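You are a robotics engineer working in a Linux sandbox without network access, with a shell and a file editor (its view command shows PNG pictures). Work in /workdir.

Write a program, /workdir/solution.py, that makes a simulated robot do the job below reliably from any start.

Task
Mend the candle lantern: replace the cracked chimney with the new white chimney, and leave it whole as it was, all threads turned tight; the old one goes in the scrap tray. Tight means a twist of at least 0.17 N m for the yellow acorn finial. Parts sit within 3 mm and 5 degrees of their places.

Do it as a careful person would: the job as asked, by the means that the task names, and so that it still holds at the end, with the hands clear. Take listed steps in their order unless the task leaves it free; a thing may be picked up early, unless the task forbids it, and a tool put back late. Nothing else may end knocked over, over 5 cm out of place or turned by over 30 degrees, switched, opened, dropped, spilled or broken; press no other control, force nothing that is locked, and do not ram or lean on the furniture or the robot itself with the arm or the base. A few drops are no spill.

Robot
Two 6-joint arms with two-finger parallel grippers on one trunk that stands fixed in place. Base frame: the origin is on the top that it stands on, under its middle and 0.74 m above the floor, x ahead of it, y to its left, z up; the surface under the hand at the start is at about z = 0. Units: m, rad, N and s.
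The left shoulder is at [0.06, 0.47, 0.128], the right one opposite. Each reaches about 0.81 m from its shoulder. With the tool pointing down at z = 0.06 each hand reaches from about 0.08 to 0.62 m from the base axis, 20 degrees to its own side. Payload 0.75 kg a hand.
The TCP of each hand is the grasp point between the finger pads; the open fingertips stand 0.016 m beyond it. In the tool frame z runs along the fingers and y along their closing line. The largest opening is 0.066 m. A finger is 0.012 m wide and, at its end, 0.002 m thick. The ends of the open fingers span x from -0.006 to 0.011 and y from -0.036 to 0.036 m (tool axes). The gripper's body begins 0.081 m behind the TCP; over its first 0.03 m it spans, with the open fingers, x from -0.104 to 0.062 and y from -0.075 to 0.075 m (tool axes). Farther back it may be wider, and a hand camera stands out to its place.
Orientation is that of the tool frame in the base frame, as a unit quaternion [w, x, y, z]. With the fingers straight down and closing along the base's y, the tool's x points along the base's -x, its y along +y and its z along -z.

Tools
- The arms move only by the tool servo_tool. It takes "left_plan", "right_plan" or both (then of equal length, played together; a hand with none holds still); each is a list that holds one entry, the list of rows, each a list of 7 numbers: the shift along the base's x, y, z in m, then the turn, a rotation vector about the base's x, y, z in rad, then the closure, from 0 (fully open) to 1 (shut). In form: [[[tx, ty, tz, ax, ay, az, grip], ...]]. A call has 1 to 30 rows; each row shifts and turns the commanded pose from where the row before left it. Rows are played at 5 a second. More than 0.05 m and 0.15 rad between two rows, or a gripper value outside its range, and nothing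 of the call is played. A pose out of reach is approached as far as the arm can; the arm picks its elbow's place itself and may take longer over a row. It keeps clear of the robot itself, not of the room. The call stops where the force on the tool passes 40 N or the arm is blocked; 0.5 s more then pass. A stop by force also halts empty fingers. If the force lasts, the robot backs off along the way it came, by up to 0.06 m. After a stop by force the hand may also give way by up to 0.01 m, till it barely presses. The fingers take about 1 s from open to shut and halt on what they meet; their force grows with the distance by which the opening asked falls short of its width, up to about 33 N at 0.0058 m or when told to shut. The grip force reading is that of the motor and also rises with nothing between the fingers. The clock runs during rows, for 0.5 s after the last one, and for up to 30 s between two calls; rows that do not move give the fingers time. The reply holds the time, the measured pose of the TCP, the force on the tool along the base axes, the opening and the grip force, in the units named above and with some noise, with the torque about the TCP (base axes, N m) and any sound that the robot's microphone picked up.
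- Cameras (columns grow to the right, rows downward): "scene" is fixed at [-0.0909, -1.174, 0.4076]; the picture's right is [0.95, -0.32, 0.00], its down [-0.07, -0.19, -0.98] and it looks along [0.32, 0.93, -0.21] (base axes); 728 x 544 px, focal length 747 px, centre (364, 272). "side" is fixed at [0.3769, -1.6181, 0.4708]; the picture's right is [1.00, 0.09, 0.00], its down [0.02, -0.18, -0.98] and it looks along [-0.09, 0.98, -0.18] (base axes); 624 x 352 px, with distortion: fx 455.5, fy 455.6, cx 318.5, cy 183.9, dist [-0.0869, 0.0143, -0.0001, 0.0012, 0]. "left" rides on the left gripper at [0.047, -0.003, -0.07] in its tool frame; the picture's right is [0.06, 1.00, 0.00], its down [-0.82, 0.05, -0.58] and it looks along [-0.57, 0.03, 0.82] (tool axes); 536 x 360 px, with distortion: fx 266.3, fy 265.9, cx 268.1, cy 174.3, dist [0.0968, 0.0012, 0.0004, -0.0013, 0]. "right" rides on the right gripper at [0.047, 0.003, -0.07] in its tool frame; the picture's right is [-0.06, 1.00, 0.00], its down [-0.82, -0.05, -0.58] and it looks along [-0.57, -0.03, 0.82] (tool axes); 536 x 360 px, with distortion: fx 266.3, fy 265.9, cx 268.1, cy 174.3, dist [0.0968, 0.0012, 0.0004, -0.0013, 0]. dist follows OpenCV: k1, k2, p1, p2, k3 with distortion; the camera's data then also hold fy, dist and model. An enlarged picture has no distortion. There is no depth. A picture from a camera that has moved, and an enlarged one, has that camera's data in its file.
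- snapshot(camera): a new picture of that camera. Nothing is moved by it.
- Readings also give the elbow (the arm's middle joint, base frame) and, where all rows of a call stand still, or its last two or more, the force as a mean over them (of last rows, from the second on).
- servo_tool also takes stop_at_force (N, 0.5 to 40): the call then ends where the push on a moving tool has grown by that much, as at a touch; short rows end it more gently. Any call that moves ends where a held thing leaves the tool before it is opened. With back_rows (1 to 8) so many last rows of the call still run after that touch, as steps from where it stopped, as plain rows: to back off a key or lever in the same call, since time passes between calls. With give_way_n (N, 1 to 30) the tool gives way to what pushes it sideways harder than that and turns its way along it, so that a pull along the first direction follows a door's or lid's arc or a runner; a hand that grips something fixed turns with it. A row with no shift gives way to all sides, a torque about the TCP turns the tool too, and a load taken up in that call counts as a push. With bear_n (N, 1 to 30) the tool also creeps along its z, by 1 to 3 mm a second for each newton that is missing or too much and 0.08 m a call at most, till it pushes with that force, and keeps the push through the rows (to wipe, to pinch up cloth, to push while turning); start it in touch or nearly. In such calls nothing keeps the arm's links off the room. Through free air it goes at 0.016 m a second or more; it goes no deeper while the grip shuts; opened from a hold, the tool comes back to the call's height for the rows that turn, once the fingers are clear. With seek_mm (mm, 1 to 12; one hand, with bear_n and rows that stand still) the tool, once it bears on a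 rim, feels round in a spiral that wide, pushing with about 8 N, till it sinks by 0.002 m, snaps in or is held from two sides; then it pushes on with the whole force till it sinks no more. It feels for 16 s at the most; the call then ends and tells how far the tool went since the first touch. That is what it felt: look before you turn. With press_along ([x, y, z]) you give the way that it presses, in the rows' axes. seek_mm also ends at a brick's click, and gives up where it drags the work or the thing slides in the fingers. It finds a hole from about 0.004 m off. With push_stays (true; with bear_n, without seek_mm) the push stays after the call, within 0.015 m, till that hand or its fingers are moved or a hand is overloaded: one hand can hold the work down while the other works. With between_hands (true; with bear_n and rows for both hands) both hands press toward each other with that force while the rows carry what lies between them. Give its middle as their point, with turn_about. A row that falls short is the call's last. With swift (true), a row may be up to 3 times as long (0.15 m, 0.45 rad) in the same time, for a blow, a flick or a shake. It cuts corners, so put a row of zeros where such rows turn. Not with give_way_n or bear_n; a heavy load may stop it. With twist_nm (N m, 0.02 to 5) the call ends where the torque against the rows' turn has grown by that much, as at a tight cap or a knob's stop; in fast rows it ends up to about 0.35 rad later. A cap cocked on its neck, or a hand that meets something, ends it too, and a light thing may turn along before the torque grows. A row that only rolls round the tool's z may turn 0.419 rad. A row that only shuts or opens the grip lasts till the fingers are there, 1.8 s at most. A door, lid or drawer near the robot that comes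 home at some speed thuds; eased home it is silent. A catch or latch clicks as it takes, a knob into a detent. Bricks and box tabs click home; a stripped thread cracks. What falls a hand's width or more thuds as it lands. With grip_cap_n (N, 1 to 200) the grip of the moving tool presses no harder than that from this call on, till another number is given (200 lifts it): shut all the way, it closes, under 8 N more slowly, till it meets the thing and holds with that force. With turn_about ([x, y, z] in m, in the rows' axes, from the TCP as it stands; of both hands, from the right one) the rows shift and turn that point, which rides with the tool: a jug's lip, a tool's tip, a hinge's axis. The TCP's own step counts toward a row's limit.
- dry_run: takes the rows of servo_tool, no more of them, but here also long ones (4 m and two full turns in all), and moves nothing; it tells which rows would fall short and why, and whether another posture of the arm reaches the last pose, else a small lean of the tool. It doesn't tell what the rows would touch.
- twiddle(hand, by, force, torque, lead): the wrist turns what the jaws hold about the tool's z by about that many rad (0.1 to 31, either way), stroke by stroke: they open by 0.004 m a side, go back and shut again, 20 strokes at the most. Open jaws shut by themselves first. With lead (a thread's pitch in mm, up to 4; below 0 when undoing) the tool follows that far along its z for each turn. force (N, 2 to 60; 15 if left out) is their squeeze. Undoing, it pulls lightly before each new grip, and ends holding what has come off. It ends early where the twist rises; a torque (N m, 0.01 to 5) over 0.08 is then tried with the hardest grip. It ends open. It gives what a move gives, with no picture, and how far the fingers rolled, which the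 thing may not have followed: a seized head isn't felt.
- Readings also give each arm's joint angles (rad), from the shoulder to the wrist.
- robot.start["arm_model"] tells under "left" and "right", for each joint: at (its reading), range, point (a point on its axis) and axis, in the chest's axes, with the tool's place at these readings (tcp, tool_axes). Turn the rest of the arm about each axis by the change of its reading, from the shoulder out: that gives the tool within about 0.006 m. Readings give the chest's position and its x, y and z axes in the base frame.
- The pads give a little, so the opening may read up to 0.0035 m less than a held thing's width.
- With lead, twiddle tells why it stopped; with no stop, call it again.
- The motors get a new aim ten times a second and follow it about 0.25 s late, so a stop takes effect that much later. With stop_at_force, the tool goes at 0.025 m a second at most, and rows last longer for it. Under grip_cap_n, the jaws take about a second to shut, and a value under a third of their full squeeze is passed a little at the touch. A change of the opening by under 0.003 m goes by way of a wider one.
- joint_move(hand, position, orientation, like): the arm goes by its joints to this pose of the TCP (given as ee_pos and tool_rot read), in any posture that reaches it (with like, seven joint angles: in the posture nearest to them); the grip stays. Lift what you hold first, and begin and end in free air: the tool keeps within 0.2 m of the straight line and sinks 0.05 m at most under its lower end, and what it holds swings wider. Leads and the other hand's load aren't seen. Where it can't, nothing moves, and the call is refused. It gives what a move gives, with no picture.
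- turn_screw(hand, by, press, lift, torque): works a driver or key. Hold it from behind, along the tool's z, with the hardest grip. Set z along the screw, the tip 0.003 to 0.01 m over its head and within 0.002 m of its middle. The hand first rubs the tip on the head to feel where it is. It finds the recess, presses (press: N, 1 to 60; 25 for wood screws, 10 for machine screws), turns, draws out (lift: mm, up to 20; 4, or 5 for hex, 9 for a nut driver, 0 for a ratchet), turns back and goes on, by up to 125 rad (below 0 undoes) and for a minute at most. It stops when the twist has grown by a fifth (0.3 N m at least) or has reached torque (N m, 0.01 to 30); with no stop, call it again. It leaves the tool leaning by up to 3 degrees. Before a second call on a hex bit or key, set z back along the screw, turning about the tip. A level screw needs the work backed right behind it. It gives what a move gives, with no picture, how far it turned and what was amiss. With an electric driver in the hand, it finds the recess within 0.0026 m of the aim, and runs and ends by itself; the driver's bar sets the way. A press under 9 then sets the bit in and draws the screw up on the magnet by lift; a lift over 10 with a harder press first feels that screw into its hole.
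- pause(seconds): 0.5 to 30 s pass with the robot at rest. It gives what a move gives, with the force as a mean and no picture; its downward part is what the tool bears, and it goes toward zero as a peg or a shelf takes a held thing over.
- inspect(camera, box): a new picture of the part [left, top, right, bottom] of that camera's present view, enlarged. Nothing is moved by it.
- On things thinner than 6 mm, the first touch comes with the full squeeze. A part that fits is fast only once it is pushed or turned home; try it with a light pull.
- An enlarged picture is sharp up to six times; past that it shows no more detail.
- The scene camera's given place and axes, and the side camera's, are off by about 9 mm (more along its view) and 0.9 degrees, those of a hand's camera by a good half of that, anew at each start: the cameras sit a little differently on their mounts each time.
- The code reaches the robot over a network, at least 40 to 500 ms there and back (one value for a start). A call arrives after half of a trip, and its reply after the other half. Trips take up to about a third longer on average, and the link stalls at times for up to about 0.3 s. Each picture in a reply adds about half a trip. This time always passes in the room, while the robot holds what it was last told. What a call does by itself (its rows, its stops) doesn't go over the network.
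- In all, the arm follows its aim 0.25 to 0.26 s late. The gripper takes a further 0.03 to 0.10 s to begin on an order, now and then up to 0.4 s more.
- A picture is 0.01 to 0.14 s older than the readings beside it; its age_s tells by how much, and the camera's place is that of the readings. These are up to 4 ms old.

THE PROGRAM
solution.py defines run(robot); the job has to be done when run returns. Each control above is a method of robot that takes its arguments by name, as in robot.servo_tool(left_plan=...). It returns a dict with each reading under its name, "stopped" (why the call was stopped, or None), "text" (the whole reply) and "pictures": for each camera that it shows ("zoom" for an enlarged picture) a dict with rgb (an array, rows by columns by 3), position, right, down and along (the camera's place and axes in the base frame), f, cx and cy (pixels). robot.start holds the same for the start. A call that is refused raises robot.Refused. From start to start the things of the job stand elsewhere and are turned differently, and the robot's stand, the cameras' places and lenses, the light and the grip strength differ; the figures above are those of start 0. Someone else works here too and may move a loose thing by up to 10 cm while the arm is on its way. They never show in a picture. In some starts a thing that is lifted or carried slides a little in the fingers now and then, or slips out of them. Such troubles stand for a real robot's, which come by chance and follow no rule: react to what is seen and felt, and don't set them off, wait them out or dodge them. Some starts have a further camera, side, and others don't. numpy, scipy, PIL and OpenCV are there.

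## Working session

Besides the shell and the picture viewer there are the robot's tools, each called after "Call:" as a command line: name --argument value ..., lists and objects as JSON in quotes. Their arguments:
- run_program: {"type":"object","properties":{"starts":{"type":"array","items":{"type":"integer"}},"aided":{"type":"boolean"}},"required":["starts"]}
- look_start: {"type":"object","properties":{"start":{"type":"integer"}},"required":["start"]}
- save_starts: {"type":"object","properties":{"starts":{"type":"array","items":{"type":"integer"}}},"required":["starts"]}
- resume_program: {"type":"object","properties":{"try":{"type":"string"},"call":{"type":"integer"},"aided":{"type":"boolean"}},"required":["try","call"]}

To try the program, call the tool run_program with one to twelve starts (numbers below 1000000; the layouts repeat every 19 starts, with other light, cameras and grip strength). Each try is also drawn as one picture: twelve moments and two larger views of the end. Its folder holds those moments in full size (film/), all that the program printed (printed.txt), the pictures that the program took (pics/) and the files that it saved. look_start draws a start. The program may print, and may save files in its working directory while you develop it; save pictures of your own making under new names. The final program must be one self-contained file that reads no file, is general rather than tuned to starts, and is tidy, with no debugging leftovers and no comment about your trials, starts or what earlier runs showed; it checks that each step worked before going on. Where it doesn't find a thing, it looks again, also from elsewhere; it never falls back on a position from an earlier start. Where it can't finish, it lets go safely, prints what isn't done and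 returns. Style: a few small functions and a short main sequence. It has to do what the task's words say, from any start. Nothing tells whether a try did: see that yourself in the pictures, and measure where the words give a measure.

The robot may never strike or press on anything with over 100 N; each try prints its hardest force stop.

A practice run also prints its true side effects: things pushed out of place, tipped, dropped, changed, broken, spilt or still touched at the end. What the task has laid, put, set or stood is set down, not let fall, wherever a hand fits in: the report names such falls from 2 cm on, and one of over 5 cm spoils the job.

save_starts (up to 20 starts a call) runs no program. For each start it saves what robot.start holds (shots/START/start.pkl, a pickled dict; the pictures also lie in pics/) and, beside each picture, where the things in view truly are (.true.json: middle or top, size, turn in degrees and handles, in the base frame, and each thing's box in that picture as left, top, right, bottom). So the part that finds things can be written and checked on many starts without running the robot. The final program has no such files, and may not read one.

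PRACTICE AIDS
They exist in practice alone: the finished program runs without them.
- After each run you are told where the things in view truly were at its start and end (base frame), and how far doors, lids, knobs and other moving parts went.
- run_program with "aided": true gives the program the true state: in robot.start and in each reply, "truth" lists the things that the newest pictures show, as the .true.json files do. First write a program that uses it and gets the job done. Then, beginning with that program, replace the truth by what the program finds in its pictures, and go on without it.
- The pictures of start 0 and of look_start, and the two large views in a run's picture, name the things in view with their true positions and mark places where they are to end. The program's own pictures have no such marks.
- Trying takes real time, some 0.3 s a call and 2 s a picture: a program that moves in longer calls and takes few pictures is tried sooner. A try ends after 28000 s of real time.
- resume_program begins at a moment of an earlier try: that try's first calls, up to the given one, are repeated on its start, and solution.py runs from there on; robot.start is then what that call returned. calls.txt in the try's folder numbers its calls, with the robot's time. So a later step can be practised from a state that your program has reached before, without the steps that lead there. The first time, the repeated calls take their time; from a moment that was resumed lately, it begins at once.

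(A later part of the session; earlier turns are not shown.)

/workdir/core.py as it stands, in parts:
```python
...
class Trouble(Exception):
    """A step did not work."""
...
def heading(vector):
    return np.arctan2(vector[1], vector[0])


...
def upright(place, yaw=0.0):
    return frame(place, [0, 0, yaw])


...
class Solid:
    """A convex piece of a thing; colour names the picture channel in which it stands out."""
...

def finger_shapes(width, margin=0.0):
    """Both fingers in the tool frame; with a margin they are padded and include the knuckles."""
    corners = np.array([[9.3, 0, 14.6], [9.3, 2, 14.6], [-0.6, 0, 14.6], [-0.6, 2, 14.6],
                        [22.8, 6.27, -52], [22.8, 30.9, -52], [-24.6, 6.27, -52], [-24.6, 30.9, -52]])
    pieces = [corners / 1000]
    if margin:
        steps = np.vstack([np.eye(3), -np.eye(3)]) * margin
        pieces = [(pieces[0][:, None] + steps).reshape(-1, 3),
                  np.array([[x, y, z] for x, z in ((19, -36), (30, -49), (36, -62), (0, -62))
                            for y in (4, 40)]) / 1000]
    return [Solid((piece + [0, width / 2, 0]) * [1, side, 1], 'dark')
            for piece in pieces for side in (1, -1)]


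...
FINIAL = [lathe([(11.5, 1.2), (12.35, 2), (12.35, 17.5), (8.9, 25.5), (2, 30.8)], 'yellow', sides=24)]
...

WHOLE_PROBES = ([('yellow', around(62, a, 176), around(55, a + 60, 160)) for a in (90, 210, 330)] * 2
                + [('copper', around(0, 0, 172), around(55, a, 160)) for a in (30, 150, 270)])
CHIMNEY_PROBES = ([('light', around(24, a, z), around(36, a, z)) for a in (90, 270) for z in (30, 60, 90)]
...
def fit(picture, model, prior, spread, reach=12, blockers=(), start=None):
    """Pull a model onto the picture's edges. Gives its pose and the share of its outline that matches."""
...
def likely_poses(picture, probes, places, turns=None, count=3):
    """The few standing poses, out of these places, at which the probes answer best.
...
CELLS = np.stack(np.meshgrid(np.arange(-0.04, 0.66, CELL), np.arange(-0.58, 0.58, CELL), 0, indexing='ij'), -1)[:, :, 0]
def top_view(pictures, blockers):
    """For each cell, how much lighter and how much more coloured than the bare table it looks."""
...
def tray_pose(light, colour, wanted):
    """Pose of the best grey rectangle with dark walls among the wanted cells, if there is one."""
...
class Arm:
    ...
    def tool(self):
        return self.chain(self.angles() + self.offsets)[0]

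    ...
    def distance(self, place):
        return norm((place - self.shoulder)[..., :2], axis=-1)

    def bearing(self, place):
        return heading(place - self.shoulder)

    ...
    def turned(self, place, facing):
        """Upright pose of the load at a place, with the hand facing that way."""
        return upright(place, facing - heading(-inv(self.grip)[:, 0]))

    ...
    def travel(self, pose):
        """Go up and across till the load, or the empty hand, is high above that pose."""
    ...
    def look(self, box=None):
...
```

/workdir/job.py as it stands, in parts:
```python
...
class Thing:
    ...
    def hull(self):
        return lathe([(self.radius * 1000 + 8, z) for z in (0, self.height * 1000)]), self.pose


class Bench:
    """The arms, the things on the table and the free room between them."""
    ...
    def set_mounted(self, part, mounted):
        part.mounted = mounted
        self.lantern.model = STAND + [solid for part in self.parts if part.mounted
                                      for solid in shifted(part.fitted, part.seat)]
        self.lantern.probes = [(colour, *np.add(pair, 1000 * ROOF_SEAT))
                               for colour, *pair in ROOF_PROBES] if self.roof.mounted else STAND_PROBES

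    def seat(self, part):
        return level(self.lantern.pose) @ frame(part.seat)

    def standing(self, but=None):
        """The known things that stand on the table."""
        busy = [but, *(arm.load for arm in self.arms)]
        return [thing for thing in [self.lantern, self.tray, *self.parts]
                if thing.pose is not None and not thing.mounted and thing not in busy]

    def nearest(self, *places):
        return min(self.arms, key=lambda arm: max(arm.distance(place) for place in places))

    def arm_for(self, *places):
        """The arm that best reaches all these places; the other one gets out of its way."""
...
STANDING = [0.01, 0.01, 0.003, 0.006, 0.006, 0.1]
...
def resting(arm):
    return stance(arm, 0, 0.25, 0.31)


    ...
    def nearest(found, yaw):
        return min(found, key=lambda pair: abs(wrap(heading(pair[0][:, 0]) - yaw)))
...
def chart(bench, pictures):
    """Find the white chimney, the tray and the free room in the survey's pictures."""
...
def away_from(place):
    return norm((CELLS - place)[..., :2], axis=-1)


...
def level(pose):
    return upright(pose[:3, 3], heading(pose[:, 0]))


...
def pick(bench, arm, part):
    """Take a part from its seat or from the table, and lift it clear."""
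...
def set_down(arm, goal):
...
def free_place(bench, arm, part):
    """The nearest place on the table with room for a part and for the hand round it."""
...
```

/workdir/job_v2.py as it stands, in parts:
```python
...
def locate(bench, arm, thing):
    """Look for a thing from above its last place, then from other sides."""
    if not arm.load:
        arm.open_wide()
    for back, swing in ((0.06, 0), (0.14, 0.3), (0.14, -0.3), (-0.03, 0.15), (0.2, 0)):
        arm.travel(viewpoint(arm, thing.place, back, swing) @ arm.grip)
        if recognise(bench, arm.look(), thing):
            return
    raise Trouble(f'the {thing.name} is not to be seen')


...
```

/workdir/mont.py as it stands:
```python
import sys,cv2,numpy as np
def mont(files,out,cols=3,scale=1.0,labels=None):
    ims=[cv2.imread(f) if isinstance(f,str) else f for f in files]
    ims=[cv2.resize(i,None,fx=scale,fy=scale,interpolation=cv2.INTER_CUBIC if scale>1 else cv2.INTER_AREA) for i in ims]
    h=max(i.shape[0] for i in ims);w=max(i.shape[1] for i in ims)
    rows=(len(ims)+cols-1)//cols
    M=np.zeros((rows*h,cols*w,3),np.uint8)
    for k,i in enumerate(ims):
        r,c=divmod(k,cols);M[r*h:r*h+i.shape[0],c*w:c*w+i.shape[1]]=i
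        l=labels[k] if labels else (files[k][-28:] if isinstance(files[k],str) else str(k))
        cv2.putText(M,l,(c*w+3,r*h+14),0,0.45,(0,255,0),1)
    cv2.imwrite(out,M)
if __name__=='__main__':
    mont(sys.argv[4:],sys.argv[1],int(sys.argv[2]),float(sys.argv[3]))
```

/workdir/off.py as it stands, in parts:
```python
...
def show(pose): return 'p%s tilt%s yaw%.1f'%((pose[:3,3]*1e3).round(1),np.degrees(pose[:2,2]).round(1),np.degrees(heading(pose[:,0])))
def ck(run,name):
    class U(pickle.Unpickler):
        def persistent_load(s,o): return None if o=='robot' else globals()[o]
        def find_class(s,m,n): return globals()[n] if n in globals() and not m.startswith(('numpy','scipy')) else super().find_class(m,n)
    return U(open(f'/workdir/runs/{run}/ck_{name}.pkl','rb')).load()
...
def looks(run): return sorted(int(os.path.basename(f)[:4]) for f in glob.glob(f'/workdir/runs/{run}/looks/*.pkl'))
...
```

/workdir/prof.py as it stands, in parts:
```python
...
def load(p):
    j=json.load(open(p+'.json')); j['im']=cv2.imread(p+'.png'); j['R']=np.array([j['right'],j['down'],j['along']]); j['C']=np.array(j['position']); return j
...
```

```bash
cd /workdir; cat job.py
```

```text
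# ---------------------------------------------------------------- the things

@dataclass(eq=False)
class Thing:
    name: str
    model: list
    probes: list
    radius: float
    height: float
    hold: float = 0.0           # height of the grasp point above its foot
    width: float = 0.0          # what the fingers close on
    opening: float = WIDEST     # how far they open round it
    cruise: float = 0.19        # height of its foot while it is carried
    round: bool = True
    seat: np.ndarray = None     # its place in the lantern
    fitted: list = None         # its shape as a part of the lantern
    mounted: bool = False
    pose: np.ndarray = None
    screwed_down: float = None  # height at which a finial was seen while it was tight

    @property
    def place(self):
        return self.pose[:3, 3]

    @property
    def yaw(self):
        return heading(self.pose[:, 0])

    def hull(self):
        return lathe([(self.radius * 1000 + 8, z) for z in (0, self.height * 1000)]), self.pose


class Bench:
    """The arms, the things on the table and the free room between them."""

    def __init__(self, robot):
        self.arms = [Arm(robot, 'left'), Arm(robot, 'right')]
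        self.lantern = Thing('lantern', [], [], 0.082, 0.229, 0.230, 0.006, 0.03, 0.012, False)
        self.roof = Thing('roof', ROOF + HOLES, ROOF_PROBES, 0.078, 0.079, 0.080, 0.006, 0.03, 0.19, False,
                          ROOF_SEAT, ROOF)
        self.old, self.new = (Thing(name, CHIMNEY, CHIMNEY_PROBES, 0.028, 0.124, 0.111, 0.056,
                                    seat=CHIMNEY_SEAT, fitted=SLEEVE) for name in ('cracked chimney', 'white chimney'))
        self.finials = [Thing('finial', FINIAL, FINIAL_PROBES, 0.0125, 0.031, 0.024, 0.0245, 0.036, 0.245,
                              seat=post + ROOF_TOP, fitted=FINIAL) for post in POSTS]
        self.tray = Thing('scrap tray', [], [], 0.1, 0.03)
        self.parts = [self.roof, self.old, self.new, *self.finials]
        self.room, self.home, self.surveys = None, None, 0
        for part in [self.roof, self.old, *self.finials]:
            self.set_mounted(part, True)

    def set_mounted(self, part, mounted):
        part.mounted = mounted
        self.lantern.model = STAND + [solid for part in self.parts if part.mounted
                                      for solid in shifted(part.fitted, part.seat)]
        self.lantern.probes = [(colour, *np.add(pair, 1000 * ROOF_SEAT))
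                               for colour, *pair in ROOF_PROBES] if self.roof.mounted else STAND_PROBES

    def seat(self, part):
        return level(self.lantern.pose) @ frame(part.seat)

    def standing(self, but=None):
        """The known things that stand on the table."""
        busy = [but, *(arm.load for arm in self.arms)]
        return [thing for thing in [self.lantern, self.tray, *self.parts]
                if thing.pose is not None and not thing.mounted and thing not in busy]

    def nearest(self, *places):
        return min(self.arms, key=lambda arm: max(arm.distance(place) for place in places))

    def arm_for(self, *places):
        """The arm that best reaches all these places; the other one gets out of its way."""
        arm = self.nearest(*places)
        for other in self.arms:
            if other is not arm:
                other.travel(resting(other))
        return arm


# ---------------------------------------------------------------- looking

STANDING = [0.01, 0.01, 0.003, 0.006, 0.006, 0.1]
VIEWS = ((0.06, 0), (0.14, 0.3), (0.14, -0.3), (-0.03, 0.15), (0.2, 0))


def stance(arm, degrees, radius, height, facing=None):
    """Tool pose at a bearing inward from straight ahead and a radius from the shoulder."""
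    place = arm.shoulder * [1, 1, 0] + around(radius, arm.sense * degrees, height)
    return downward(place, arm.sense * np.radians(degrees if facing is None else facing))


def resting(arm):
    return stance(arm, 0, 0.25, 0.31)


def viewpoint(arm, place, back=0.06, swing=0.0, height=CRUISE):
    """Tool pose that faces a place from nearer the shoulder, swung aside round it."""
    radius = np.clip(arm.distance(place) - back, 0.24, 0.46)
    spot = arm.shoulder * [1, 1, 0] + radius * unit(arm.bearing(place) + arm.sense * swing) + [0, 0, height]
    facing = heading(place - spot) if norm((place - spot)[:2]) > 0.04 else arm.bearing(place)
    return downward(spot, facing)


def sweep(arm, turn):
    pictures = []
    for degrees, facing in ((0, 100), (10, 10), (45, 45), (80, 80)):
        arm.travel(stance(arm, degrees + turn, 0.24 + abs(turn) / 300, 0.30, facing + turn))
        pictures.append(arm.look())
    return pictures


def whole_lantern(picture, lantern):
    """For each of its three ways round, the lantern's best pose in a picture and how well it matches."""
    def refit(guess):
        return fit(picture, lantern.model, guess, [0.02] * 3 + [0.06, 0.06, 0.2], 18)
    guesses = likely_poses(picture, WHOLE_PROBES, CELLS[::2, ::2].reshape(-1, 3), np.radians(np.arange(0, 120, 12)), 2)
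    pose, quality = max(map(refit, guesses), key=lambda found: found[1], default=(None, 0))
    return [refit(pose @ upright([0, 0, 0], turn * 2 * np.pi / 3)) for turn in range(3)] if quality > 0.5 else []


def survey(bench):
    """Look over the table with both hands, calibrate them on the lantern and map the free room."""
    lantern, pictures, sightings = bench.lantern, [], []
    turn, bench.surveys = (0, 12, -12)[bench.surveys % 3], bench.surveys + 1
    for arm in bench.arms:
        arm.jump(resting(arm))
    for arm in bench.arms:
        wide = sweep(arm, turn)
        if arm.find_mount(wide) < 0.7:
            raise Trouble(f'the {arm.name} camera does not show its fingers clearly')
        found = []
        for picture in wide:
            arm.place_camera(picture)
            found += whole_lantern(picture, lantern)
        if found:
            lantern.pose = max(found, key=lambda pair: pair[1])[0]
        if lantern.pose is None:
            raise Trouble('the lantern is not to be seen')
        pictures += [(arm, picture) for picture in wide]
        for back, swing, height in ((0.05, 0, 0.27), (0.11, 0.1, 0.29), (0.11, -0.35, 0.28)):
            arm.travel(viewpoint(arm, lantern.place, back, swing + turn / 150, height))
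            picture = arm.look()
            pictures.append((arm, picture))
            found = whole_lantern(picture, lantern)
            if found:
                sightings.append((arm, picture, found))
        arm.travel(resting(arm))
    calibrate(bench, sightings)
    for arm, picture in pictures:
        arm.place_camera(picture)
    chart(bench, [picture for _, picture in pictures])
    bench.home = lantern.pose


def calibrate(bench, sightings):
    def nearest(found, yaw):
        return min(found, key=lambda pair: abs(wrap(heading(pair[0][:, 0]) - yaw)))
    if any(sum(seen[0] is arm for seen in sightings) < 2 for arm in bench.arms):
        raise Trouble('the lantern was not seen well enough')
    yaw = max((heading(pose[:, 0]) for pose, _ in sightings[0][2]),
              key=lambda yaw: sum(nearest(found, yaw)[1] for _, _, found in sightings))
    relative = [(arm, picture.angles, inv(picture.pose) @ nearest(found, yaw)[0]) for arm, picture, found in sightings]
    bench.lantern.pose, miss = find_offsets(bench.arms, relative, upright(bench.lantern.place, yaw))
    if miss > 8:
        raise Trouble('the views of the lantern disagree')


def chart(bench, pictures):
    """Find the white chimney, the tray and the free room in the survey's pictures."""
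    places = CELLS[away_from(bench.lantern.place) > 0.1][::2]
    found = [fit(picture, CHIMNEY, guess, [0.01, 0.01, 0.002, 0.004, 0.004, 0.1])
             for picture in pictures for guess in likely_poses(picture, CHIMNEY_PROBES, places, count=1)]
    pose, quality = max(found, key=lambda pair: pair[1], default=(None, 0))
    if quality < 0.6:
        raise Trouble('the white chimney is not to be seen')
    bench.new.pose = upright(pose[:3, 3] * [1, 1, 0])
    light, colour = top_view(pictures, [bench.lantern.hull(), bench.new.hull()])
    bench.tray.pose = tray_pose(light, colour, True)
    if bench.tray.pose is None:
        raise Trouble('the scrap tray is not to be seen')
    for thing in (bench.lantern, bench.new):
        covered = away_from(thing.place) < thing.radius + 0.03
        light[covered] = colour[covered] = 0
    bench.room = free_room(light, colour)


def away_from(place):
    return norm((CELLS - place)[..., :2], axis=-1)


def recognise(bench, picture, thing):
    """Find a thing in a picture: where it was, or else anywhere near. True if it is found."""
    others = [other for other in bench.standing(thing) if other is not bench.tray]
    blockers = [(solid, other.pose) for other in others for solid in other.model]
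    pose, quality = fit(picture, thing.model, level(thing.pose), STANDING, 12, blockers)
    if quality < 0.6:
        near = away_from(thing.place) < 0.15
        for other in others:
            near &= away_from(other.place) > other.radius + thing.radius - 0.005
        turns = [0] if thing.round else np.radians([0, -20, 20, -40, 40])
        found = [fit(picture, thing.model, upright(guess[:3, 3], thing.yaw + turn), STANDING, 12, blockers)
                 for guess in likely_poses(picture, thing.probes, CELLS[near]) for turn in turns]
        pose, quality = max(found, key=lambda pair: pair[1], default=(None, 0))
    if quality >= 0.6:
        thing.pose = pose
    return quality >= 0.6


def recognise_tray(bench, picture, tray):
    view = top_view([picture], [thing.hull() for thing in bench.standing(tray)])
    pose = tray_pose(*view, away_from(tray.place) < 0.15)
    if pose is not None:
        tray.pose = pose
    return pose is not None


def level(pose):
    return upright(pose[:3, 3], heading(pose[:, 0]))


def locate(bench, arm, thing):
    """Look for a thing from above its last place, then from other sides."""
    if not arm.load:
        arm.open_wide()
    for back, swing in VIEWS:
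        view = viewpoint(arm, thing.place, back, swing)
        if arm.load and arm.load.radius > 0.02:
            spot = viewpoint(arm, thing.place, back / 2, -0.3 if swing <= 0 else 0.3)[:3, 3]
            view = downward(spot, arm.bearing(spot))
        arm.travel(level(view @ arm.grip))
        if (recognise_tray if thing is bench.tray else recognise)(bench, arm.look(), thing):
            return
    raise Trouble(f'the {thing.name} is not to be seen')


def refine(arm, thing):
    """Measure a thing anew from close by."""
    pose, quality = fit(arm.look(), thing.model, level(thing.pose), [0.004, 0.004, 0.003, 0.005, 0.005, 0.05])
    if quality < 0.6:
        raise Trouble(f'the {thing.name} is not where it was')
    thing.pose = pose


def measure_grip(arm):
    """See how the load lies in the fingers."""
    picture, thing = arm.look(), arm.load
    arm.place_camera(picture)
    pivot = frame([0, 0, thing.hold])
    spread = [0.003, 0.003, 0.003, 0.05, 0.05, 1e-4 if thing.round else 0.05]
    pose, quality = fit(picture, shifted(thing.model, -pivot[:3, 3]), arm.held() @ pivot, spread, 18)
    if quality < 0.5:
        raise Trouble(f'the {thing.name} does not lie in the fingers as it should')
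    arm.grip = inv(arm.tool()) @ pose @ inv(pivot)


# ---------------------------------------------------------------- picking and placing

def grip_for(bench, arm, part):
    """The tool's pose in a part's frame: across the ring or between the posts, leaning as reach needs."""
    seat = bench.seat(part) if part.seat is not None else part.pose
    away = arm.bearing(seat[:3, 3]) - heading(seat[:, 0])
    first, step, draw = ((away, 1, 0) if part.model is FINIAL else
                         (np.pi / 6, np.pi / 3, 0.06) if part.model is CHIMNEY else (0, np.pi, 0.03))
    yaw = first + step * np.round((away - first) / step)
    for lean in np.radians(np.arange(0, 21, 2)):
        hold = downward([0, 0, part.hold], yaw, lean) @ frame([-0.003 * (not part.round), 0, 0])
        if part.model is FINIAL or all(arm.reaches(pose @ hold) for pose in (raised(seat, draw), raised(part.pose, 0.02))):
            break
    return hold


def approach(arm, thing, hold):
    """Bring the open fingers down round a thing that was just seen."""
    above = thing.height - thing.hold + 0.024
    arm.travel(level(thing.pose) @ hold)
    arm.move(arm.eased(raised(level(thing.pose) @ hold, above)))
    refine(arm, thing)
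    arm.set_opening(thing.opening)
    arm.settle(arm.eased(raised(level(thing.pose) @ hold, above)), 0.002)
    arm.settle(level(thing.pose) @ hold, 0.001)


def close_on(arm, thing):
    if abs(arm.set_opening(0) - thing.width) > 0.004:
        arm.set_opening(thing.opening)
        raise Trouble(f'the fingers missed the {thing.name}')
    arm.load, arm.grip = thing, inv(arm.tool()) @ thing.pose


def pick(bench, arm, part):
    """Take a part from its seat or from the table, and lift it clear."""
    locate(bench, arm, bench.lantern if part.mounted else part)
    seat = bench.seat(part)
    if part.mounted:
        part.pose = seat
    elif part.round:
        part.pose = upright(part.place, heading(seat[:, 0]) + arm.bearing(part.place) - arm.bearing(seat[:3, 3]))
    approach(arm, part, grip_for(bench, arm, part))
    close_on(arm, part)
    arm.move(arm.eased(raised(arm.held(), 0.025)), 0.005)
    bench.set_mounted(part, False)
    arm.rise(part.cruise)
    measure_grip(arm)


def lower(arm, goal, start):
    """Lower the load on a pose till it rests. Gives how much higher than that pose it stands."""
    arm.settle(arm.eased(raised(goal, start)))
    heights = [arm.held()[2, 3] - goal[2, 3]]
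    while heights[-1] > -0.012:
        arm.move(arm.eased(raised(goal, heights[-1] - 0.004)))
        heights.append(arm.held()[2, 3] - goal[2, 3])
        if len(heights) > 2 and heights[-3] - heights[-1] < 0.002:
            return heights[-1]
    raise Trouble(f'the {arm.load.name} found nothing to stand on')


def release(arm):
    arm.let_go()
    arm.rise(CRUISE)


def set_down(arm, goal):
    arm.travel(goal)
    arm.move(arm.eased(raised(goal, 0.04)))
    measure_grip(arm)
    if lower(arm, goal, 0.008) > 0.007:
        raise Trouble(f'something is in the way of the {arm.load.name}')
    release(arm)


def free_place(bench, arm, part):
    """The nearest place on the table with room for a part and for the hand round it."""
    margins = [bench.room - max(part.radius + 0.015, 0.06), away_from(0) - 0.15, 0.46 - CELLS[..., 0],
               0.14 - abs(arm.distance(CELLS) - 0.39)]
    for other in bench.standing(part):
        beside = 0.115 if other.height > part.hold + 0.06 else max(part.radius + 0.015, 0.045)
        margins.append(away_from(other.place) - other.radius - beside)
    if part.model is FINIAL and bench.roof.mounted:
        margins.append(away_from(free_place(bench, bench.nearest(bench.lantern.place), bench.roof)) - 0.11)
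    margin = np.min(margins, 0)
    score = np.minimum(margin, 0.015) - 0.02 * away_from(bench.lantern.place)
    best = np.unravel_index(score.argmax(), score.shape)
    if margin[best] < -0.02:
        raise Trouble(f'there is no room for the {part.name}')
    return CELLS[best]


def park(bench, arm):
    place = free_place(bench, arm, arm.load)
    askew = 0 if arm.load.round else heading(-arm.tool()[:, 0]) - arm.bearing(arm.tool()[:3, 3])
    set_down(arm, arm.turned(place, arm.bearing(place) + askew))


# ---------------------------------------------------------------- the lantern as a whole

def carry_lantern(bench, goal):
    """Lift the whole lantern by its ring, just clear of the table, and stand it at a pose nearby."""
    lantern = bench.lantern
    arm = bench.arm_for(lantern.place, goal[:3, 3])
    locate(bench, arm, lantern)
    approach(arm, lantern, grip_for(bench, arm, lantern))
    close_on(arm, lantern)
    arm.settle(arm.eased(raised(level(lantern.pose), lantern.cruise)), 0.004)
    arm.move(arm.eased(raised(goal, lantern.cruise)), 0.008)
    lower(arm, goal, lantern.cruise)
    release(arm)
    locate(bench, arm, lantern)
    if norm((lantern.place - goal[:3, 3])[:2]) > 0.012:
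        raise Trouble('the lantern did not come to its place')


def draw_near(bench):
    """If a finial is too far off for a hand to turn it from straight above, bring the lantern nearer."""
    def farthest(places):
        posts = apply(upright([0, 0, 0], bench.lantern.yaw), POSTS)
        return np.max([np.min([arm.distance(places + post) for arm in bench.arms], 0) for post in posts], 0)
    if farthest(bench.lantern.place) > 0.522:
        margin = np.min([bench.room - 0.095, away_from(bench.new.place) - 0.135, away_from(0) - 0.16], 0)
        cost = away_from(bench.lantern.place) + 3 * np.maximum(farthest(CELLS) - 0.508, 0) + 6 * np.maximum(-margin, 0)
        carry_lantern(bench, upright(CELLS[np.unravel_index(cost.argmin(), cost.shape)], bench.lantern.yaw))


def put_back(bench):
    error = gap(bench.home, bench.lantern.pose)
    if norm(error[:2]) > 0.025 or abs(error[5]) > 0.25:
        carry_lantern(bench, bench.home)


# ---------------------------------------------------------------- threads

STROKE, PITCH = 5.8, 0.00125
THREAD = 0.007                  # how far a finial rises till it is free
TIGHT = 0.23                    # twist in N m to which it is turned home


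def wind(arm, way):
    """Turn the wrist to where it has a whole stroke ahead: way 1 screws on, -1 off."""
    arm.roll(-way * STROKE / 2 - arm.sense * (arm.aim[5] + arm.offsets[5]))


def regrip(arm, finial, way):
    """Open, wind the wrist back, centre the fingers on the finial and close. Gives how far it is undone."""
    if arm.load:
        arm.let_go()
    wind(arm, way)
    refine(arm, finial)
    if finial.screwed_down is None:
        finial.screwed_down = finial.place[2]
    arm.settle(downward(finial.place + [0, 0, finial.hold], arm.bearing(finial.place) + way * STROKE / 2), 0.001)
    close_on(arm, finial)
    return finial.place[2] - finial.screwed_down


def bear_down(arm, depth):
    arm.move(raised(arm.tool(), -depth))


def go_to_finial(bench, finial):
    arm = bench.arm_for(bench.seat(finial)[:3, 3])
    locate(bench, arm, bench.lantern)
    undone = 0 if finial.screwed_down is None else np.clip(finial.place[2] - finial.screwed_down, 0, THREAD)
    finial.pose = raised(bench.seat(finial), undone)
    approach(arm, finial, grip_for(bench, arm, finial))
    return arm


def lift_off(bench, arm, finial):
    """Raise the finial a little and see that the roof stays behind."""
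    drift = (finial.place - bench.seat(finial)[:3, 3]) * [1, 1, 0]
    arm.move(arm.eased(raised(arm.held(), 0.014)), 0.004)
    shape = STAND + shifted(ROOF, ROOF_SEAT)
    pose, _ = fit(arm.look(), shape, frame(drift) @ bench.lantern.pose, [0.004, 0.004, 0.01, 0.03, 0.03, 0.15], 28)
    if arm.held()[2, 3] - apply(pose, finial.seat)[2] < THREAD + 0.004:
        arm.move(arm.eased(finial.pose), 0.004)
        raise Trouble('the finial is still on its thread')
    bench.lantern.pose = level(pose)
    bench.set_mounted(finial, False)


def unscrew(bench, finial):
    if not finial.mounted:
        return
    arm = go_to_finial(bench, finial)
    free_strokes = 0
    for _ in range(11):
        undone = regrip(arm, finial, -1)
        if undone < PITCH / 2:
            bear_down(arm, 0.004)
        arm.roll(-STROKE, PITCH / 2)
        free_strokes += undone > THREAD - PITCH
        if free_strokes == 2:
            lift_off(bench, arm, finial)
            return park(bench, arm)
    raise Trouble('the finial does not come off')


def start_thread(bench, finial):
    """Fetch a finial, stand it on its stud and give it a first turn."""
    arm = bench.arm_for(bench.seat(finial)[:3, 3], finial.place)
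    pick(bench, arm, finial)
    locate(bench, arm, bench.lantern)
    place = bench.seat(finial)[:3, 3]
    arm.travel(arm.turned(place, arm.bearing(place)))
    arm.move(arm.eased(raised(arm.turned(place, arm.bearing(place)), 0.022)))
    wind(arm, 1)
    measure_grip(arm)
    refine(arm, bench.lantern)
    goal = arm.turned(bench.seat(finial)[:3, 3], arm.bearing(place) + STROKE / 2)
    if abs(lower(arm, goal, 0.015) - THREAD) > 0.005:
        raise Trouble('the finial missed its stud')
    bench.set_mounted(finial, True)
    arm.roll(STROKE, 0, twist_nm=0.1)
    return arm


def screw_on(bench, finial):
    arm = go_to_finial(bench, finial) if finial.mounted else start_thread(bench, finial)
    for _ in range(10):
        undone = regrip(arm, finial, 1)
        bear_down(arm, 0.001)
        if arm.roll(STROKE, -PITCH, 0.1 if undone < 2 * PITCH else 0.4, twist_nm=0.1):
            return tighten(arm, finial)
    raise Trouble('the finial does not take its thread')


def tighten(arm, finial):
    for depth in (0.005, 0.008, 0.011):
        if regrip(arm, finial, 1) > 0.002:
            raise Trouble('the finial is stuck above the roof')
        bear_down(arm, depth)
        if arm.roll(0.5, 0, 0.02, twist_nm=TIGHT):
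            return release(arm)
    raise Trouble('the finial does not get tight')


# ---------------------------------------------------------------- roof and chimneys

def take_roof_off(bench):
    if bench.roof.mounted:
        arm = bench.arm_for(bench.lantern.place)
        pick(bench, arm, bench.roof)
        park(bench, arm)


def scrap_old_chimney(bench):
    old, tray = bench.old, bench.tray
    arm = bench.arm_for(tray.place)
    locate(bench, arm, tray)
    pick(bench, arm, old)
    set_down(arm, arm.turned(tray.place + [0, 0, 0.004], arm.bearing(tray.place)))
    locate(bench, arm, old)
    locate(bench, arm, tray)
    if (abs(apply(inv(tray.pose), old.place)[:2]) > [0.04, 0.06]).any():
        raise Trouble('the cracked chimney is not in the tray')


def seat_new_chimney(bench):
    new = bench.new
    arm = bench.arm_for(bench.lantern.place, new.place)
    pick(bench, arm, new)
    locate(bench, arm, bench.lantern)
    arm.travel(bench.seat(new))
    refine(arm, bench.lantern)
    for height in (0.155, 0.08, 0.025):
        arm.settle(arm.eased(raised(bench.seat(new), height)), 0.002)
    measure_grip(arm)
    refine(arm, bench.lantern)
    if lower(arm, bench.seat(new), 0.015) > 0.005:
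        raise Trouble('the white chimney does not go into its seat')
    bench.set_mounted(new, True)
    release(arm)


def put_roof_on(bench):
    roof, lantern = bench.roof, bench.lantern
    arm = bench.arm_for(lantern.place, roof.place)
    locate(bench, arm, lantern)
    above = raised(bench.seat(roof), 0.025) @ grip_for(bench, arm, roof)
    arm.travel(above)
    arm.move(arm.eased(above))
    refine(arm, lantern)
    goal = bench.seat(roof)
    pick(bench, arm, roof)
    locate(bench, arm, lantern)
    if norm((lantern.place - goal[:3, 3])[:2]) > 0.01:
        raise Trouble('the lantern has moved')
    arm.travel(goal)
    measure_grip(arm)
    for miss in [0, *(0.002 * unit(angle) for angle in np.arange(6) * np.pi / 3)]:
        if lower(arm, frame(np.zeros(3) + miss) @ goal, 0.026) < 0.004:
            bench.set_mounted(roof, True)
            return release(arm)
    raise Trouble('the roof does not go over its studs')


# ---------------------------------------------------------------- the job

def clear_hands(bench):
    """Stand what the hands hold on the table, or leave it on the lantern, and lift them."""
    for arm in bench.arms:
        if arm.load and not arm.load.mounted and arm.load is not bench.lantern:
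            arm.rise(arm.load.cruise)
            park(bench, arm)
        elif arm.load:
            arm.let_go()
        arm.rise(CRUISE)


def persist(bench, step, *parts):
    """Do a step; where it goes wrong, clear the hands and do it again."""
    for tries_left in range(4, -1, -1):
        try:
            return step(bench, *parts)
        except Trouble as trouble:
            print(f'{step.__name__}: {trouble}')
            clear_hands(bench)
            if not tries_left:
                raise
```

```bash
cd /workdir; cat dev.py exp.py off.py t22.py t27.py mk.sh
```

```text
# ---- dev helpers
import pickle, time, sys, os, traceback
np.set_printoptions(precision=4,suppress=True,linewidth=200)
LOG=open('log.txt','w')
def say(*a): print(*a,file=LOG,flush=True)
class Rec:
    def __init__(s,robot): s.r=robot; s.start=robot.start; s.Refused=robot.Refused; s.truth=robot.start.get('truth'); s.n=0; s.np=0; s.t=0
    def __getattr__(s,name):
        def f(**k):
            t=time.time(); r=getattr(s.r,name)(**k); s.n+=1; s.t=r.get('clock',s.t)
            if r.get('pictures'): s.truth=r.get('truth')
            if name not in('snapshot','inspect','dry_run'):
                h=k.get('hand') or ('left' if 'left_plan' in k else 'right')
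                extra={a:b for a,b in k.items() if not a.endswith('_plan') and a not in('hand','position','orientation','like')}
                say(f'        [{s.n}] {name[:5]} {h[0]} t={r["clock"]}',extra or '','p',r[h+'_ee_pos'],'q',r[h+'_joint angles'][3:4]+r[h+'_joint angles'][5:],'F',r[h+'_contact_force'],'Tz',r[h+'_wrist_torque'][2],'w',r[h+'_grip_width'],r[h+'_grip_force'],('STOP '+r['stopped']) if r['stopped'] else '',r.get('sound') or '')
            return r
        return f
def show(pose):
    return 'p%s tilt%s yaw%.1f'%((pose[:3,3]*1e3).round(1),np.degrees(pose[:2,2]).round(1),np.degrees(heading(pose[:,0])))
def brief(x):
    if isinstance(x,(Thing,Arm)): return x.name
    if isinstance(x,np.ndarray) and x.shape==(4,4): return show(x)
    if isinstance(x,np.ndarray) and x.size<7: return str((x*1e3).round(1))
    if isinstance(x,(float,np.floating)): return '%.4f'%x
    if isinstance(x,(int,bool,np.bool_,str)): return str(x)
    if isinstance(x,tuple): return '('+', '.join(map(brief,x))+')'
    return ''
G={'depth':0,'robot':None}
NAMES={'lantern':'black candle lantern','roof':'round lantern roof','finial':'yellow acorn finial'}
def truth_of(thing):
    T=[t for t in (G['robot'].truth or []) if t['name']==NAMES.get(thing.name,thing.name) and 'centre' in t]
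    if not T or thing.pose is None: return ''
    t=min(T,key=lambda t:norm(np.array(t['centre'][:2])-thing.place[:2]))
    return 'TRUE %s z%s tilt%s yaw%s'%(t['centre'][:2],t['foot_top_z'][0],t['tilt'],t['yaw'])
def traced(f,name):
    def g(*a,**k):
        pad='  '*G['depth']; say(pad+'>',name,*map(brief,a),'t=%s n=%d'%(G['robot'].t,G['robot'].n)); G['depth']+=1
        try: r=f(*a,**k)
        except Trouble as e: say(pad+'!',name,'TROUBLE',e); raise
        finally: G['depth']-=1
        extra=[show(x.pose)+' '+truth_of(x) for x in a if isinstance(x,Thing) and x.pose is not None and name in('recognise','refine','recognise_tray')]
        if name=='measure_grip': extra=['held',show(a[0].held()),'intool',show(frame(turn=[0,np.pi,0])@a[0].grip)]; a[0].load.pose=a[0].held(); extra.append(truth_of(a[0].load))
        if r is not None or extra: say(pad+'<',name,brief(r),*extra)
        return r
    return g
_fit=fit
def fit(*a,**k):
    r=_fit(*a,**k); say('        fit q=%.2f'%r[1],show(r[0]),'pic',getattr(a[0],'n','')); return r
_look=Arm.look
def look(self,*a,**k):
    p=_look(self,*a,**k); p.n=G['robot'].n
    os.makedirs('looks',exist_ok=True)
    pickle.dump(dict(rgb=p.rgb.astype(np.uint8),focal=p.focal,centre=p.centre,dist=p.dist,pose=p.pose,tool=self.tool(),opening=p.opening,arm=self.name,load=self.load and self.load.name,grip=self.grip,truth=G['robot'].truth,angles=p.angles),open(f'looks/{p.n:04d}.pkl','wb'))
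    return p
Arm.look=look
for _n in 'recognise_tray carry_lantern draw_near put_back go_to_finial lift_off start_thread take_roof_off scrap_old_chimney seat_new_chimney put_roof_on clear_hands survey calibrate chart recognise locate refine measure_grip approach close_on pick lower set_down free_place park regrip unscrew find_offsets tray_pose grip_for screw_on tighten mount seat_roof seat_chimney scrap shift_lantern locate_tray check_whole stand_up'.split():
    if _n in globals(): globals()[_n]=traced(globals()[_n],_n)
_play=Arm.play
def play(self,path,**k):
    try: return _play(self,path,**k)
    finally:
        if G.get('trail'):
            tau=self.chain(self.angles())[1].T@np.r_[self.reading('contact_force'),self.reading('wrist_torque')]
            say('           trail',((self.aim-self.angles())*1e3).round(1),'slack',(self.slack*1e3).round(0),'tau',tau.round(2))
Arm.play=play
_move=Arm.move
def move(self,goal,*a,**k):
    q0=self.angles(); w=self.posture(goal)-self.offsets-q0; sl=self.slack.copy(); aim=self.aim.copy()
    _move(self,goal,*a,**k)
    with open('moves.txt','a') as f: print(G['robot'].n,int(self.name=='left'),int(bool(self.load)),int(G.get('settling',0)),*np.r_[q0,w,sl,self.angles()-q0,self.aim-aim].round(5),file=f)
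Arm.move=move
_settle=Arm.settle
def settle(self,goal,*a,**k):
    n=G['robot'].n; G['settling']=1; r=_settle(self,goal,*a,**k); G['settling']=0; say('      settle',r,G['robot'].n-n,(gap(goal,self.tool())*1e3).round(1)); return r
Arm.settle=settle
def checkpoint(robot,name,obj):
    import types; m=types.ModuleType(__name__); m.__dict__.update(globals()); sys.modules[__name__]=m
    class P(pickle.Pickler):
        def persistent_id(s,o):
            if o is robot: return 'robot'
            for k in('SLEEVE','STAND_PROBES','FINIAL','ROOF','CHIMNEY','STAND','FINIAL_PROBES','ROOF_PROBES','CHIMNEY_PROBES','WHOLE_PROBES'):
                if o is globals()[k]: return k
    with open(f'ck_{name}.pkl','wb') as f: P(f).dump((robot.n,obj))
    say('CHECKPOINT',name,robot.n)
def restore(robot,path):
    class U(pickle.Unpickler):
        def persistent_load(s,o): return robot if o=='robot' else globals()[o]
        def find_class(s,m,n): return globals()[n] if n in globals() and not m.startswith(('numpy','scipy')) else super().find_class(m,n)
    robot.n,obj=U(open(path,'rb')).load(); return obj
def steps(b):
    return [(survey,),(draw_near,),*((unscrew,f) for f in b.finials),(take_roof_off,),(scrap_old_chimney,),(seat_new_chimney,),(put_roof_on,),*((screw_on,f) for f in b.finials),(put_back,)]
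RESUME=None
def run(robot):
    robot=G['robot']=Rec(robot); first=0
    if RESUME: b=restore(robot,'/workdir/runs/%s/ck_%d.pkl'%RESUME); first=RESUME[1]+1
    else: b=Bench(robot)
    try:
        for k,step in list(enumerate(steps(b)))[first:]:
            persist(b,*step); checkpoint(robot,str(k),b)
        for a in b.arms: a.travel(resting(a))
    except Exception: say(traceback.format_exc()); print(traceback.format_exc()[-300:])
import pickle,time,sys,glob,os
exec(open('/workdir/core.py').read()+open('/workdir/job.py').read())
from mont import mont
np.set_printoptions(precision=3,suppress=True,linewidth=200)
def show(pose): return 'p%s tilt%s yaw%.1f'%((pose[:3,3]*1e3).round(1),np.degrees(pose[:2,2]).round(1),np.degrees(heading(pose[:,0])))
def ck(run,name):
    class U(pickle.Unpickler):
        def persistent_load(s,o): return None if o=='robot' else globals()[o]
        def find_class(s,m,n): return globals()[n] if n in globals() and not m.startswith(('numpy','scipy')) else super().find_class(m,n)
    return U(open(f'/workdir/runs/{run}/ck_{name}.pkl','rb')).load()
def look(run,n,bench=None):
    d=pickle.load(open(f'/workdir/runs/{run}/looks/{n:04d}.pkl','rb')); p=Picture.__new__(Picture); p.__dict__.update(d); p.rgb=p.rgb.astype(np.float32); p.n=n
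    p.blockers=[(s,d['tool']) for s in finger_shapes(d['opening'],.0015)]
    if bench: [a for a in bench.arms if a.name==p.arm][0].place_camera(p)
    return p
def looks(run): return sorted(int(os.path.basename(f)[:4]) for f in glob.glob(f'/workdir/runs/{run}/looks/*.pkl'))
def bgr(p): return p.rgb[...,::-1].astype(np.uint8).copy()
def draw(p,model,pose,img=None,k=1,col=(0,255,0)):
    img=cv2.resize(bgr(p),None,fx=k,fy=k,interpolation=cv2.INTER_CUBIC) if img is None else img
    for s,pts,px,n in visible_outline(p,model,pose):
        for u in px: cv2.circle(img,tuple(np.round(((u+.5)*k-.5)*8).astype(int)),4,col,-1,cv2.LINE_AA,3)
    return img
from off import *
run=sys.argv[1]; ns=[int(x) for x in sys.argv[3:]] or looks(run)
mont([bgr(look(run,n)) for n in ns],'v/a.png',int(sys.argv[2]),labels=[str(n) for n in ns])
from off import *
src=open('core.py').read(); a=src.index('def fit('); b_=src.index('def likely_poses')
exec(src[a:b_].replace("return pose, 0.0","return pose,(0,0,0)").replace("return pose, np.mean((weights > 0) & (abs(misses) < 1))","return pose,[np.mean((weights > w) & (abs(misses) < 1)) for w in (0,.3,.45)]"))
def tray_shape(i,c):
    corner=[(60-i-c+c*np.cos(a),80-i-c+c*np.sin(a)) for a in np.linspace(0,np.pi/2,4)]
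    return [Solid(np.array([[x*sx,y*sy,z] for x,y in corner for sx in(1,-1) for sy in(1,-1) for z in(29.9,30)])/1000,'dark')]
rng=np.random.default_rng(0)
class R: start=pickle.load(open('shots/0/start.pkl','rb'))
B=Bench(R); whole=B.lantern.model
res={}
def test(name,p,model,pose):
    if not p.inside(p.project(pose[:3,3]),30): return
    q=fit(p,model,level(pose),STANDING,12)[1]
    if q[0]==0: return
    res.setdefault(name,[[],[]])[0].append(q)
    for k in range(2):
        g=frame(rng.uniform(.04,.1)*unit(rng.uniform(0,7)))@level(pose); r,q=fit(p,model,g,STANDING,12)
        if norm(r[:2,3]-pose[:2,3])>.012 and q[0]>0: res[name][1].append(q)
for run in ('015_start8','015_start1','015_start15','015_start3','015_start4','015_start14'):
    b=ck(run,'survey')[1]
    for k,n in enumerate(looks(run)[:14]):
        p=look(run,n,b)
        if k in(4,5,6,11,12,13): test('whole',p,whole,b.lantern.pose)
        if k in(7,8,9): test('tray',p,tray_shape(3,6),b.tray.pose)
        if norm((p.pose[:3,3]-b.new.place)[:2])<.3: test('chimney',p,CHIMNEY,b.new.pose)
run='019_start3'; L=upright([.2255,.0066,0],np.radians(-75.6))
for n in(283,285,287,289,291): 
    test('roof',look(run,n),ROOF+HOLES,upright([.074,-.1225,0],np.radians(-58.6))); test('finial',look(run,n),FINIAL,upright([.146,-.191,0]))
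for n in(289,291,293,296): test('open',look(run,n),STAND+shifted(SLEEVE,CHIMNEY_SEAT),L)
for n in(332,334,336,338): test('bare',look(run,n),STAND,L)
for n in(328,330): test('old',look(run,n),CHIMNEY,upright([.332,-.285,.004]))
for k,(t,f) in res.items():
    print(k,len(t),len(f),'true min/10%/med',np.percentile(t,[0,10,50],axis=0).T.round(2).tolist(),'\n      false med/90%/max',np.percentile(f,[50,90,100],axis=0).T.round(2).tolist())
cd /workdir; cat core.py job.py dev.py exp.py > solution.py; python3 -m pyflakes solution.py 2>/dev/null | head; python3 -c "import ast;ast.parse(open('solution.py').read())"
```

```bash
cd /workdir; cp core.py core_v3.py; cp job.py job_v3.py; cat t25.py; python3 - <<'E'
import re
c=open('core.py').read()
c=c.replace('''def finger_shapes(''','''def rim_shape():
    angles = np.arange(16) // 4 * np.pi / 2 + np.arange(16) % 4 * np.pi / 6
    corners = np.repeat([[51, 71], [-51, 71], [-51, -71], [51, -71]], 4, 0) + 6 * np.c_[np.cos(angles), np.sin(angles)]
    return Solid(np.array([[*corner, z] for corner in corners for z in (29.9, 30)]) / 1000, 'dark')


def finger_shapes(''',1)
c=c.replace('''
WHOLE_PROBES =''','''TRAY = [rim_shape()]

WHOLE_PROBES =''',1)
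open('core.py','w').write(c)
j=open('job.py').read()
j=j.replace("self.tray = Thing('scrap tray', [], [], 0.1, 0.03)","self.tray = Thing('scrap tray', TRAY, [], 0.1, 0.03, match=0.85)")
j=j.replace("    mounted: bool = False\n","    match: float = 0.55         # share of its outline that a picture has to show\n    mounted: bool = False\n")
a=j.index('def recognise(');b=j.index('def level(')
j=j[:a]+'''def guesses(bench, picture, thing, others):
    """Poses near a thing's last place at which the picture may show it."""
    near = away_from(thing.place) < 0.15
    if thing is bench.tray:
        pose = tray_pose(*top_view([picture], [other.hull() for other in others]), near)
        return [] if pose is None else [pose]
    for other in others:
        near &= away_from(other.place) > other.radius + thing.radius - 0.005
    turns = [0] if thing.round else np.radians([0, -20, 20, -40, 40])
    return [upright(guess[:3, 3], thing.yaw + turn)
            for guess in likely_poses(picture, thing.probes, CELLS[near]) for turn in turns]


def recognise(bench, picture, thing):
    """Find a thing in a picture: where it was, or else anywhere near. True if it is found."""
    others = [other for other in bench.standing(thing) if other is not bench.tray]
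    blockers = [(solid, other.pose) for other in others for solid in other.model]
    pose, quality = fit(picture, thing.model, level(thing.pose), STANDING, 12, blockers)
    if quality < thing.match:
        found = [fit(picture, thing.model, guess, STANDING, 12, blockers)
                 for guess in guesses(bench, picture, thing, others)]
        pose, quality = max(found, key=lambda pair: pair[1], default=(None, 0))
    if quality >= thing.match:
        thing.pose = pose
    return quality >= thing.match


'''+j[b:]
j=j.replace("if (recognise_tray if thing is bench.tray else recognise)(bench, arm.look(), thing):","if recognise(bench, arm.look(), thing):")
j=j.replace("""[0.004, 0.004, 0.003, 0.005, 0.005, 0.05])
    if quality < 0.6:""","""[0.004, 0.004, 0.003, 0.005, 0.005, 0.05])
    if quality < thing.match:""")
a=j.index('def free_place(');b=j.index('# ---------------------------------------------------------------- the lantern as')
j=j[:a]+'''def free_place(bench, arm, part):
    """The best place on the table for a part and for the hand round it, and how good it is."""
    ahead = 0.33 if part.model is FINIAL else 0.48
    margins = [bench.room - max(part.radius + 0.015, 0.06), away_from(0) - 0.15, ahead - CELLS[..., 0],
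               0.14 - abs(arm.distance(CELLS) - 0.39)]
    for other in bench.standing(part):
        beside = 0.115 if other.height > part.hold + 0.06 else max(part.radius + 0.015, 0.035)
        margins.append(away_from(other.place) - other.radius - beside)
    if part.model is FINIAL and bench.roof.mounted:
        margins.append(away_from(free_place(bench, roof_arm(bench), bench.roof)[0]) - 0.11)
    merit = np.minimum(np.min(margins, 0), 0.015) - 0.02 * away_from(bench.lantern.place)
    return CELLS[np.unravel_index(merit.argmax(), merit.shape)], merit.max()


def roof_arm(bench):
    """The arm that reaches the lantern's ring and has room to lay the roof aside."""
    def merit(arm):
        return free_place(bench, arm, bench.roof)[1] - 0.25 * max(arm.distance(bench.lantern.place) - 0.49, 0)
    return max(bench.arms, key=merit)


def park(bench, arm):
    place, merit = free_place(bench, arm, arm.load)
    if merit < -0.03:
        raise Trouble(f'there is no room for the {arm.load.name}')
    askew = 0 if arm.load.round else heading(-arm.tool()[:, 0]) - arm.bearing(arm.tool()[:3, 3])
    set_down(arm, arm.turned(place, arm.bearing(place) + askew))


'''+j[b:]
j=j.replace('''        arm = self.nearest(*places)
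        for other in self.arms:
            if other is not arm:
                other.travel(resting(other))
        return arm
''','''        return self.alone(min(self.arms, key=lambda arm: max(arm.distance(place) for place in places)))

    def alone(self, arm):
        for other in self.arms:
            if other is not arm:
                other.travel(resting(other))
        return arm
''')
j=j.replace('''    def nearest(self, *places):
        return min(self.arms, key=lambda arm: max(arm.distance(place) for place in places))

''','')
j=j.replace('''        arm = bench.arm_for(bench.lantern.place)
        pick(bench, arm, bench.roof)''','''        arm = bench.alone(roof_arm(bench))
        pick(bench, arm, bench.roof)''')
j=j.replace("for lean in np.radians(np.arange(0, 21, 2)):","for lean in np.radians(np.arange(0, 21 if part.round else 37, 2)):")
open('job.py','w').write(j)
d=open('dev.py').read()
d=d.replace("'STAND_PROBES','FINIAL'","'STAND_PROBES','TRAY','FINIAL'")
d=d.replace("free_place park","park")
open('dev.py','w').write(d)
E
sh mk.sh
```

```text
from off import *
for run in ('015_start8','015_start1','015_start15','015_start3','015_start4','015_start14'):
    old=ck(run,'survey')[1]; b=Bench.__new__(Bench)
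    class R: start=pickle.load(open('shots/0/start.pkl','rb'))
    b=Bench(R); b.arms=old.arms; b.lantern.pose=old.lantern.pose
    P=[look(run,n,b) for n in looks(run)[:14]]
    chart(b,P); print(run,show(b.lantern.pose),show(b.tray.pose))
    print('   q',[round(fit(p,b.lantern.model,b.lantern.pose,STANDING,12)[1],2) for p in P], 'old',[round(fit(p,old.lantern.model,b.lantern.pose,STANDING,12)[1],2) for p in P])
    for f in b.finials:
        a=b.nearest(b.seat(f)[:3,3]); pl=free_place(b,a,f); f.pose=upright(pl); b.set_mounted(f,False); print('  ',a.name,pl,a.distance(pl).round(3))
    a=b.nearest(b.lantern.place); print('   roof',a.name,free_place(b,a,b.roof))
run='019_start3'; b.tray.pose=upright([.3,-.25,0]); b.lantern.pose=upright([.225,.007,0]); b.set_mounted(b.old,False); b.old.pose=upright([.332,-.285,.004])
for n in(328,330,289,332):
    t=time.time(); print(recognise_tray(b,look(run,n),b.tray),show(b.tray.pose),time.time()-t)
```

```bash
cd /workdir; cat > t25.py <<'E'
from off import *
for run in ('015_start8','015_start1','015_start15','015_start3','015_start4','015_start14'):
    old=ck(run,'survey')[1]; b=Bench.__new__(Bench)
    class R: start=pickle.load(open('shots/0/start.pkl','rb'))
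    b=Bench(R); b.arms=old.arms; b.lantern.pose=old.lantern.pose
    P=[look(run,n,b) for n in looks(run)[:14]]
    chart(b,P); print(run,show(b.lantern.pose),show(b.tray.pose))
    for f in b.finials:
        a=min(b.arms,key=lambda a:a.distance(b.seat(f)[:3,3])); pl,m=free_place(b,a,f); f.pose=upright(pl); b.set_mounted(f,False); print('  ',a.name,pl,a.distance(pl).round(3),round(m,3))
    a=roof_arm(b); print('   roof',a.name,free_place(b,a,b.roof),[round(free_place(b,a,b.roof)[1],3) for a in b.arms])
E
python3 t25.py
```

```text
015_start8 p[288.9  47.4   0. ] tilt[ 0. -0.] yaw-91.3 p[ 276. -288.    0.] tilt[0. 0.] yaw90.0
   left [0.1   0.144 0.   ] 0.328 0.011
   left [0.04  0.164 0.   ] 0.307 0.01
   right [ 0.084 -0.144  0.   ] 0.327 0.009
   roof left (array([0.448, 0.188, 0.   ]), np.float64(0.010753663611633288)) [np.float64(0.011), np.float64(-0.012)]
015_start1 p[329.8  66.2   0. ] tilt[ 0. -0.] yaw-98.4 p[ 276. -284.    0.] tilt[0. 0.] yaw90.0
   left [0.16 0.14 0.  ] 0.345 -0.016
   left [0.132 0.248 0.   ] 0.233 -0.022
   left [0.144 0.172 0.   ] 0.31 -0.019
   roof left (array([0.044, 0.188, 0.   ]), np.float64(-0.011212955013310696)) [np.float64(-0.011), np.float64(0.009)]
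015_start15 p[157.7  -0.6   0. ] tilt[ 0. -0.] yaw-87.6 p[ 280. -284.    0.] tilt[0. 0.] yaw90.0
   left [0.06  0.188 0.   ] 0.282 0.011
   left [0.116 0.2   0.   ] 0.276 0.004
   right [ 0.312 -0.14   0.   ] 0.415 0.004
   roof right (array([ 0.456, -0.396,  0.   ]), np.float64(0.005094932845862982)) [np.float64(-0.002), np.float64(0.005)]
015_start3 p[223.8   9.2   0. ] tilt[ 0. -0.] yaw-79.4 p[ 328. -288.    0.] tilt[0. 0.] yaw90.0
   left [0.164 0.248 0.   ] 0.245 -0.01
   left [0.172 0.2   0.   ] 0.292 -0.007
   right [ 0.32  -0.436  0.   ] 0.262 0.001
   roof right (array([ 0.096, -0.16 ,  0.   ]), np.float64(0.010758550275429591)) [np.float64(0.007), np.float64(0.011)]
015_start4 p[171.4 -38.4   0. ] tilt[ 0. -0.] yaw-75.3 p[ 392. -140.    0.] tilt[0. 0.] yaw6.0
   right [ 0.032 -0.196  0.   ] 0.276 0.009
   left [0.108 0.164 0.   ] 0.31 0.011
   right [ 0.32  -0.444  0.   ] 0.261 0.001
   roof right (array([ 0.284, -0.328,  0.   ]), np.float64(0.008785409524301836)) [np.float64(-0.014), np.float64(0.009)]
015_start14 p[262.8 -72.6   0. ] tilt[ 0. -0.] yaw-106.8 p[ 296. -336.    0.] tilt[0. 0.] yaw102.0
   right [ 0.324 -0.476  0.   ] 0.264 -0.003
   right [0.128 0.064 0.   ] 0.538 -0.012
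   right [ 0.008 -0.188  0.   ] 0.287 -0.014
   roof right (array([ 0.468, -0.448,  0.   ]), np.float64(0.00244439815213981)) [np.float64(-0.004), np.float64(0.002)]
```

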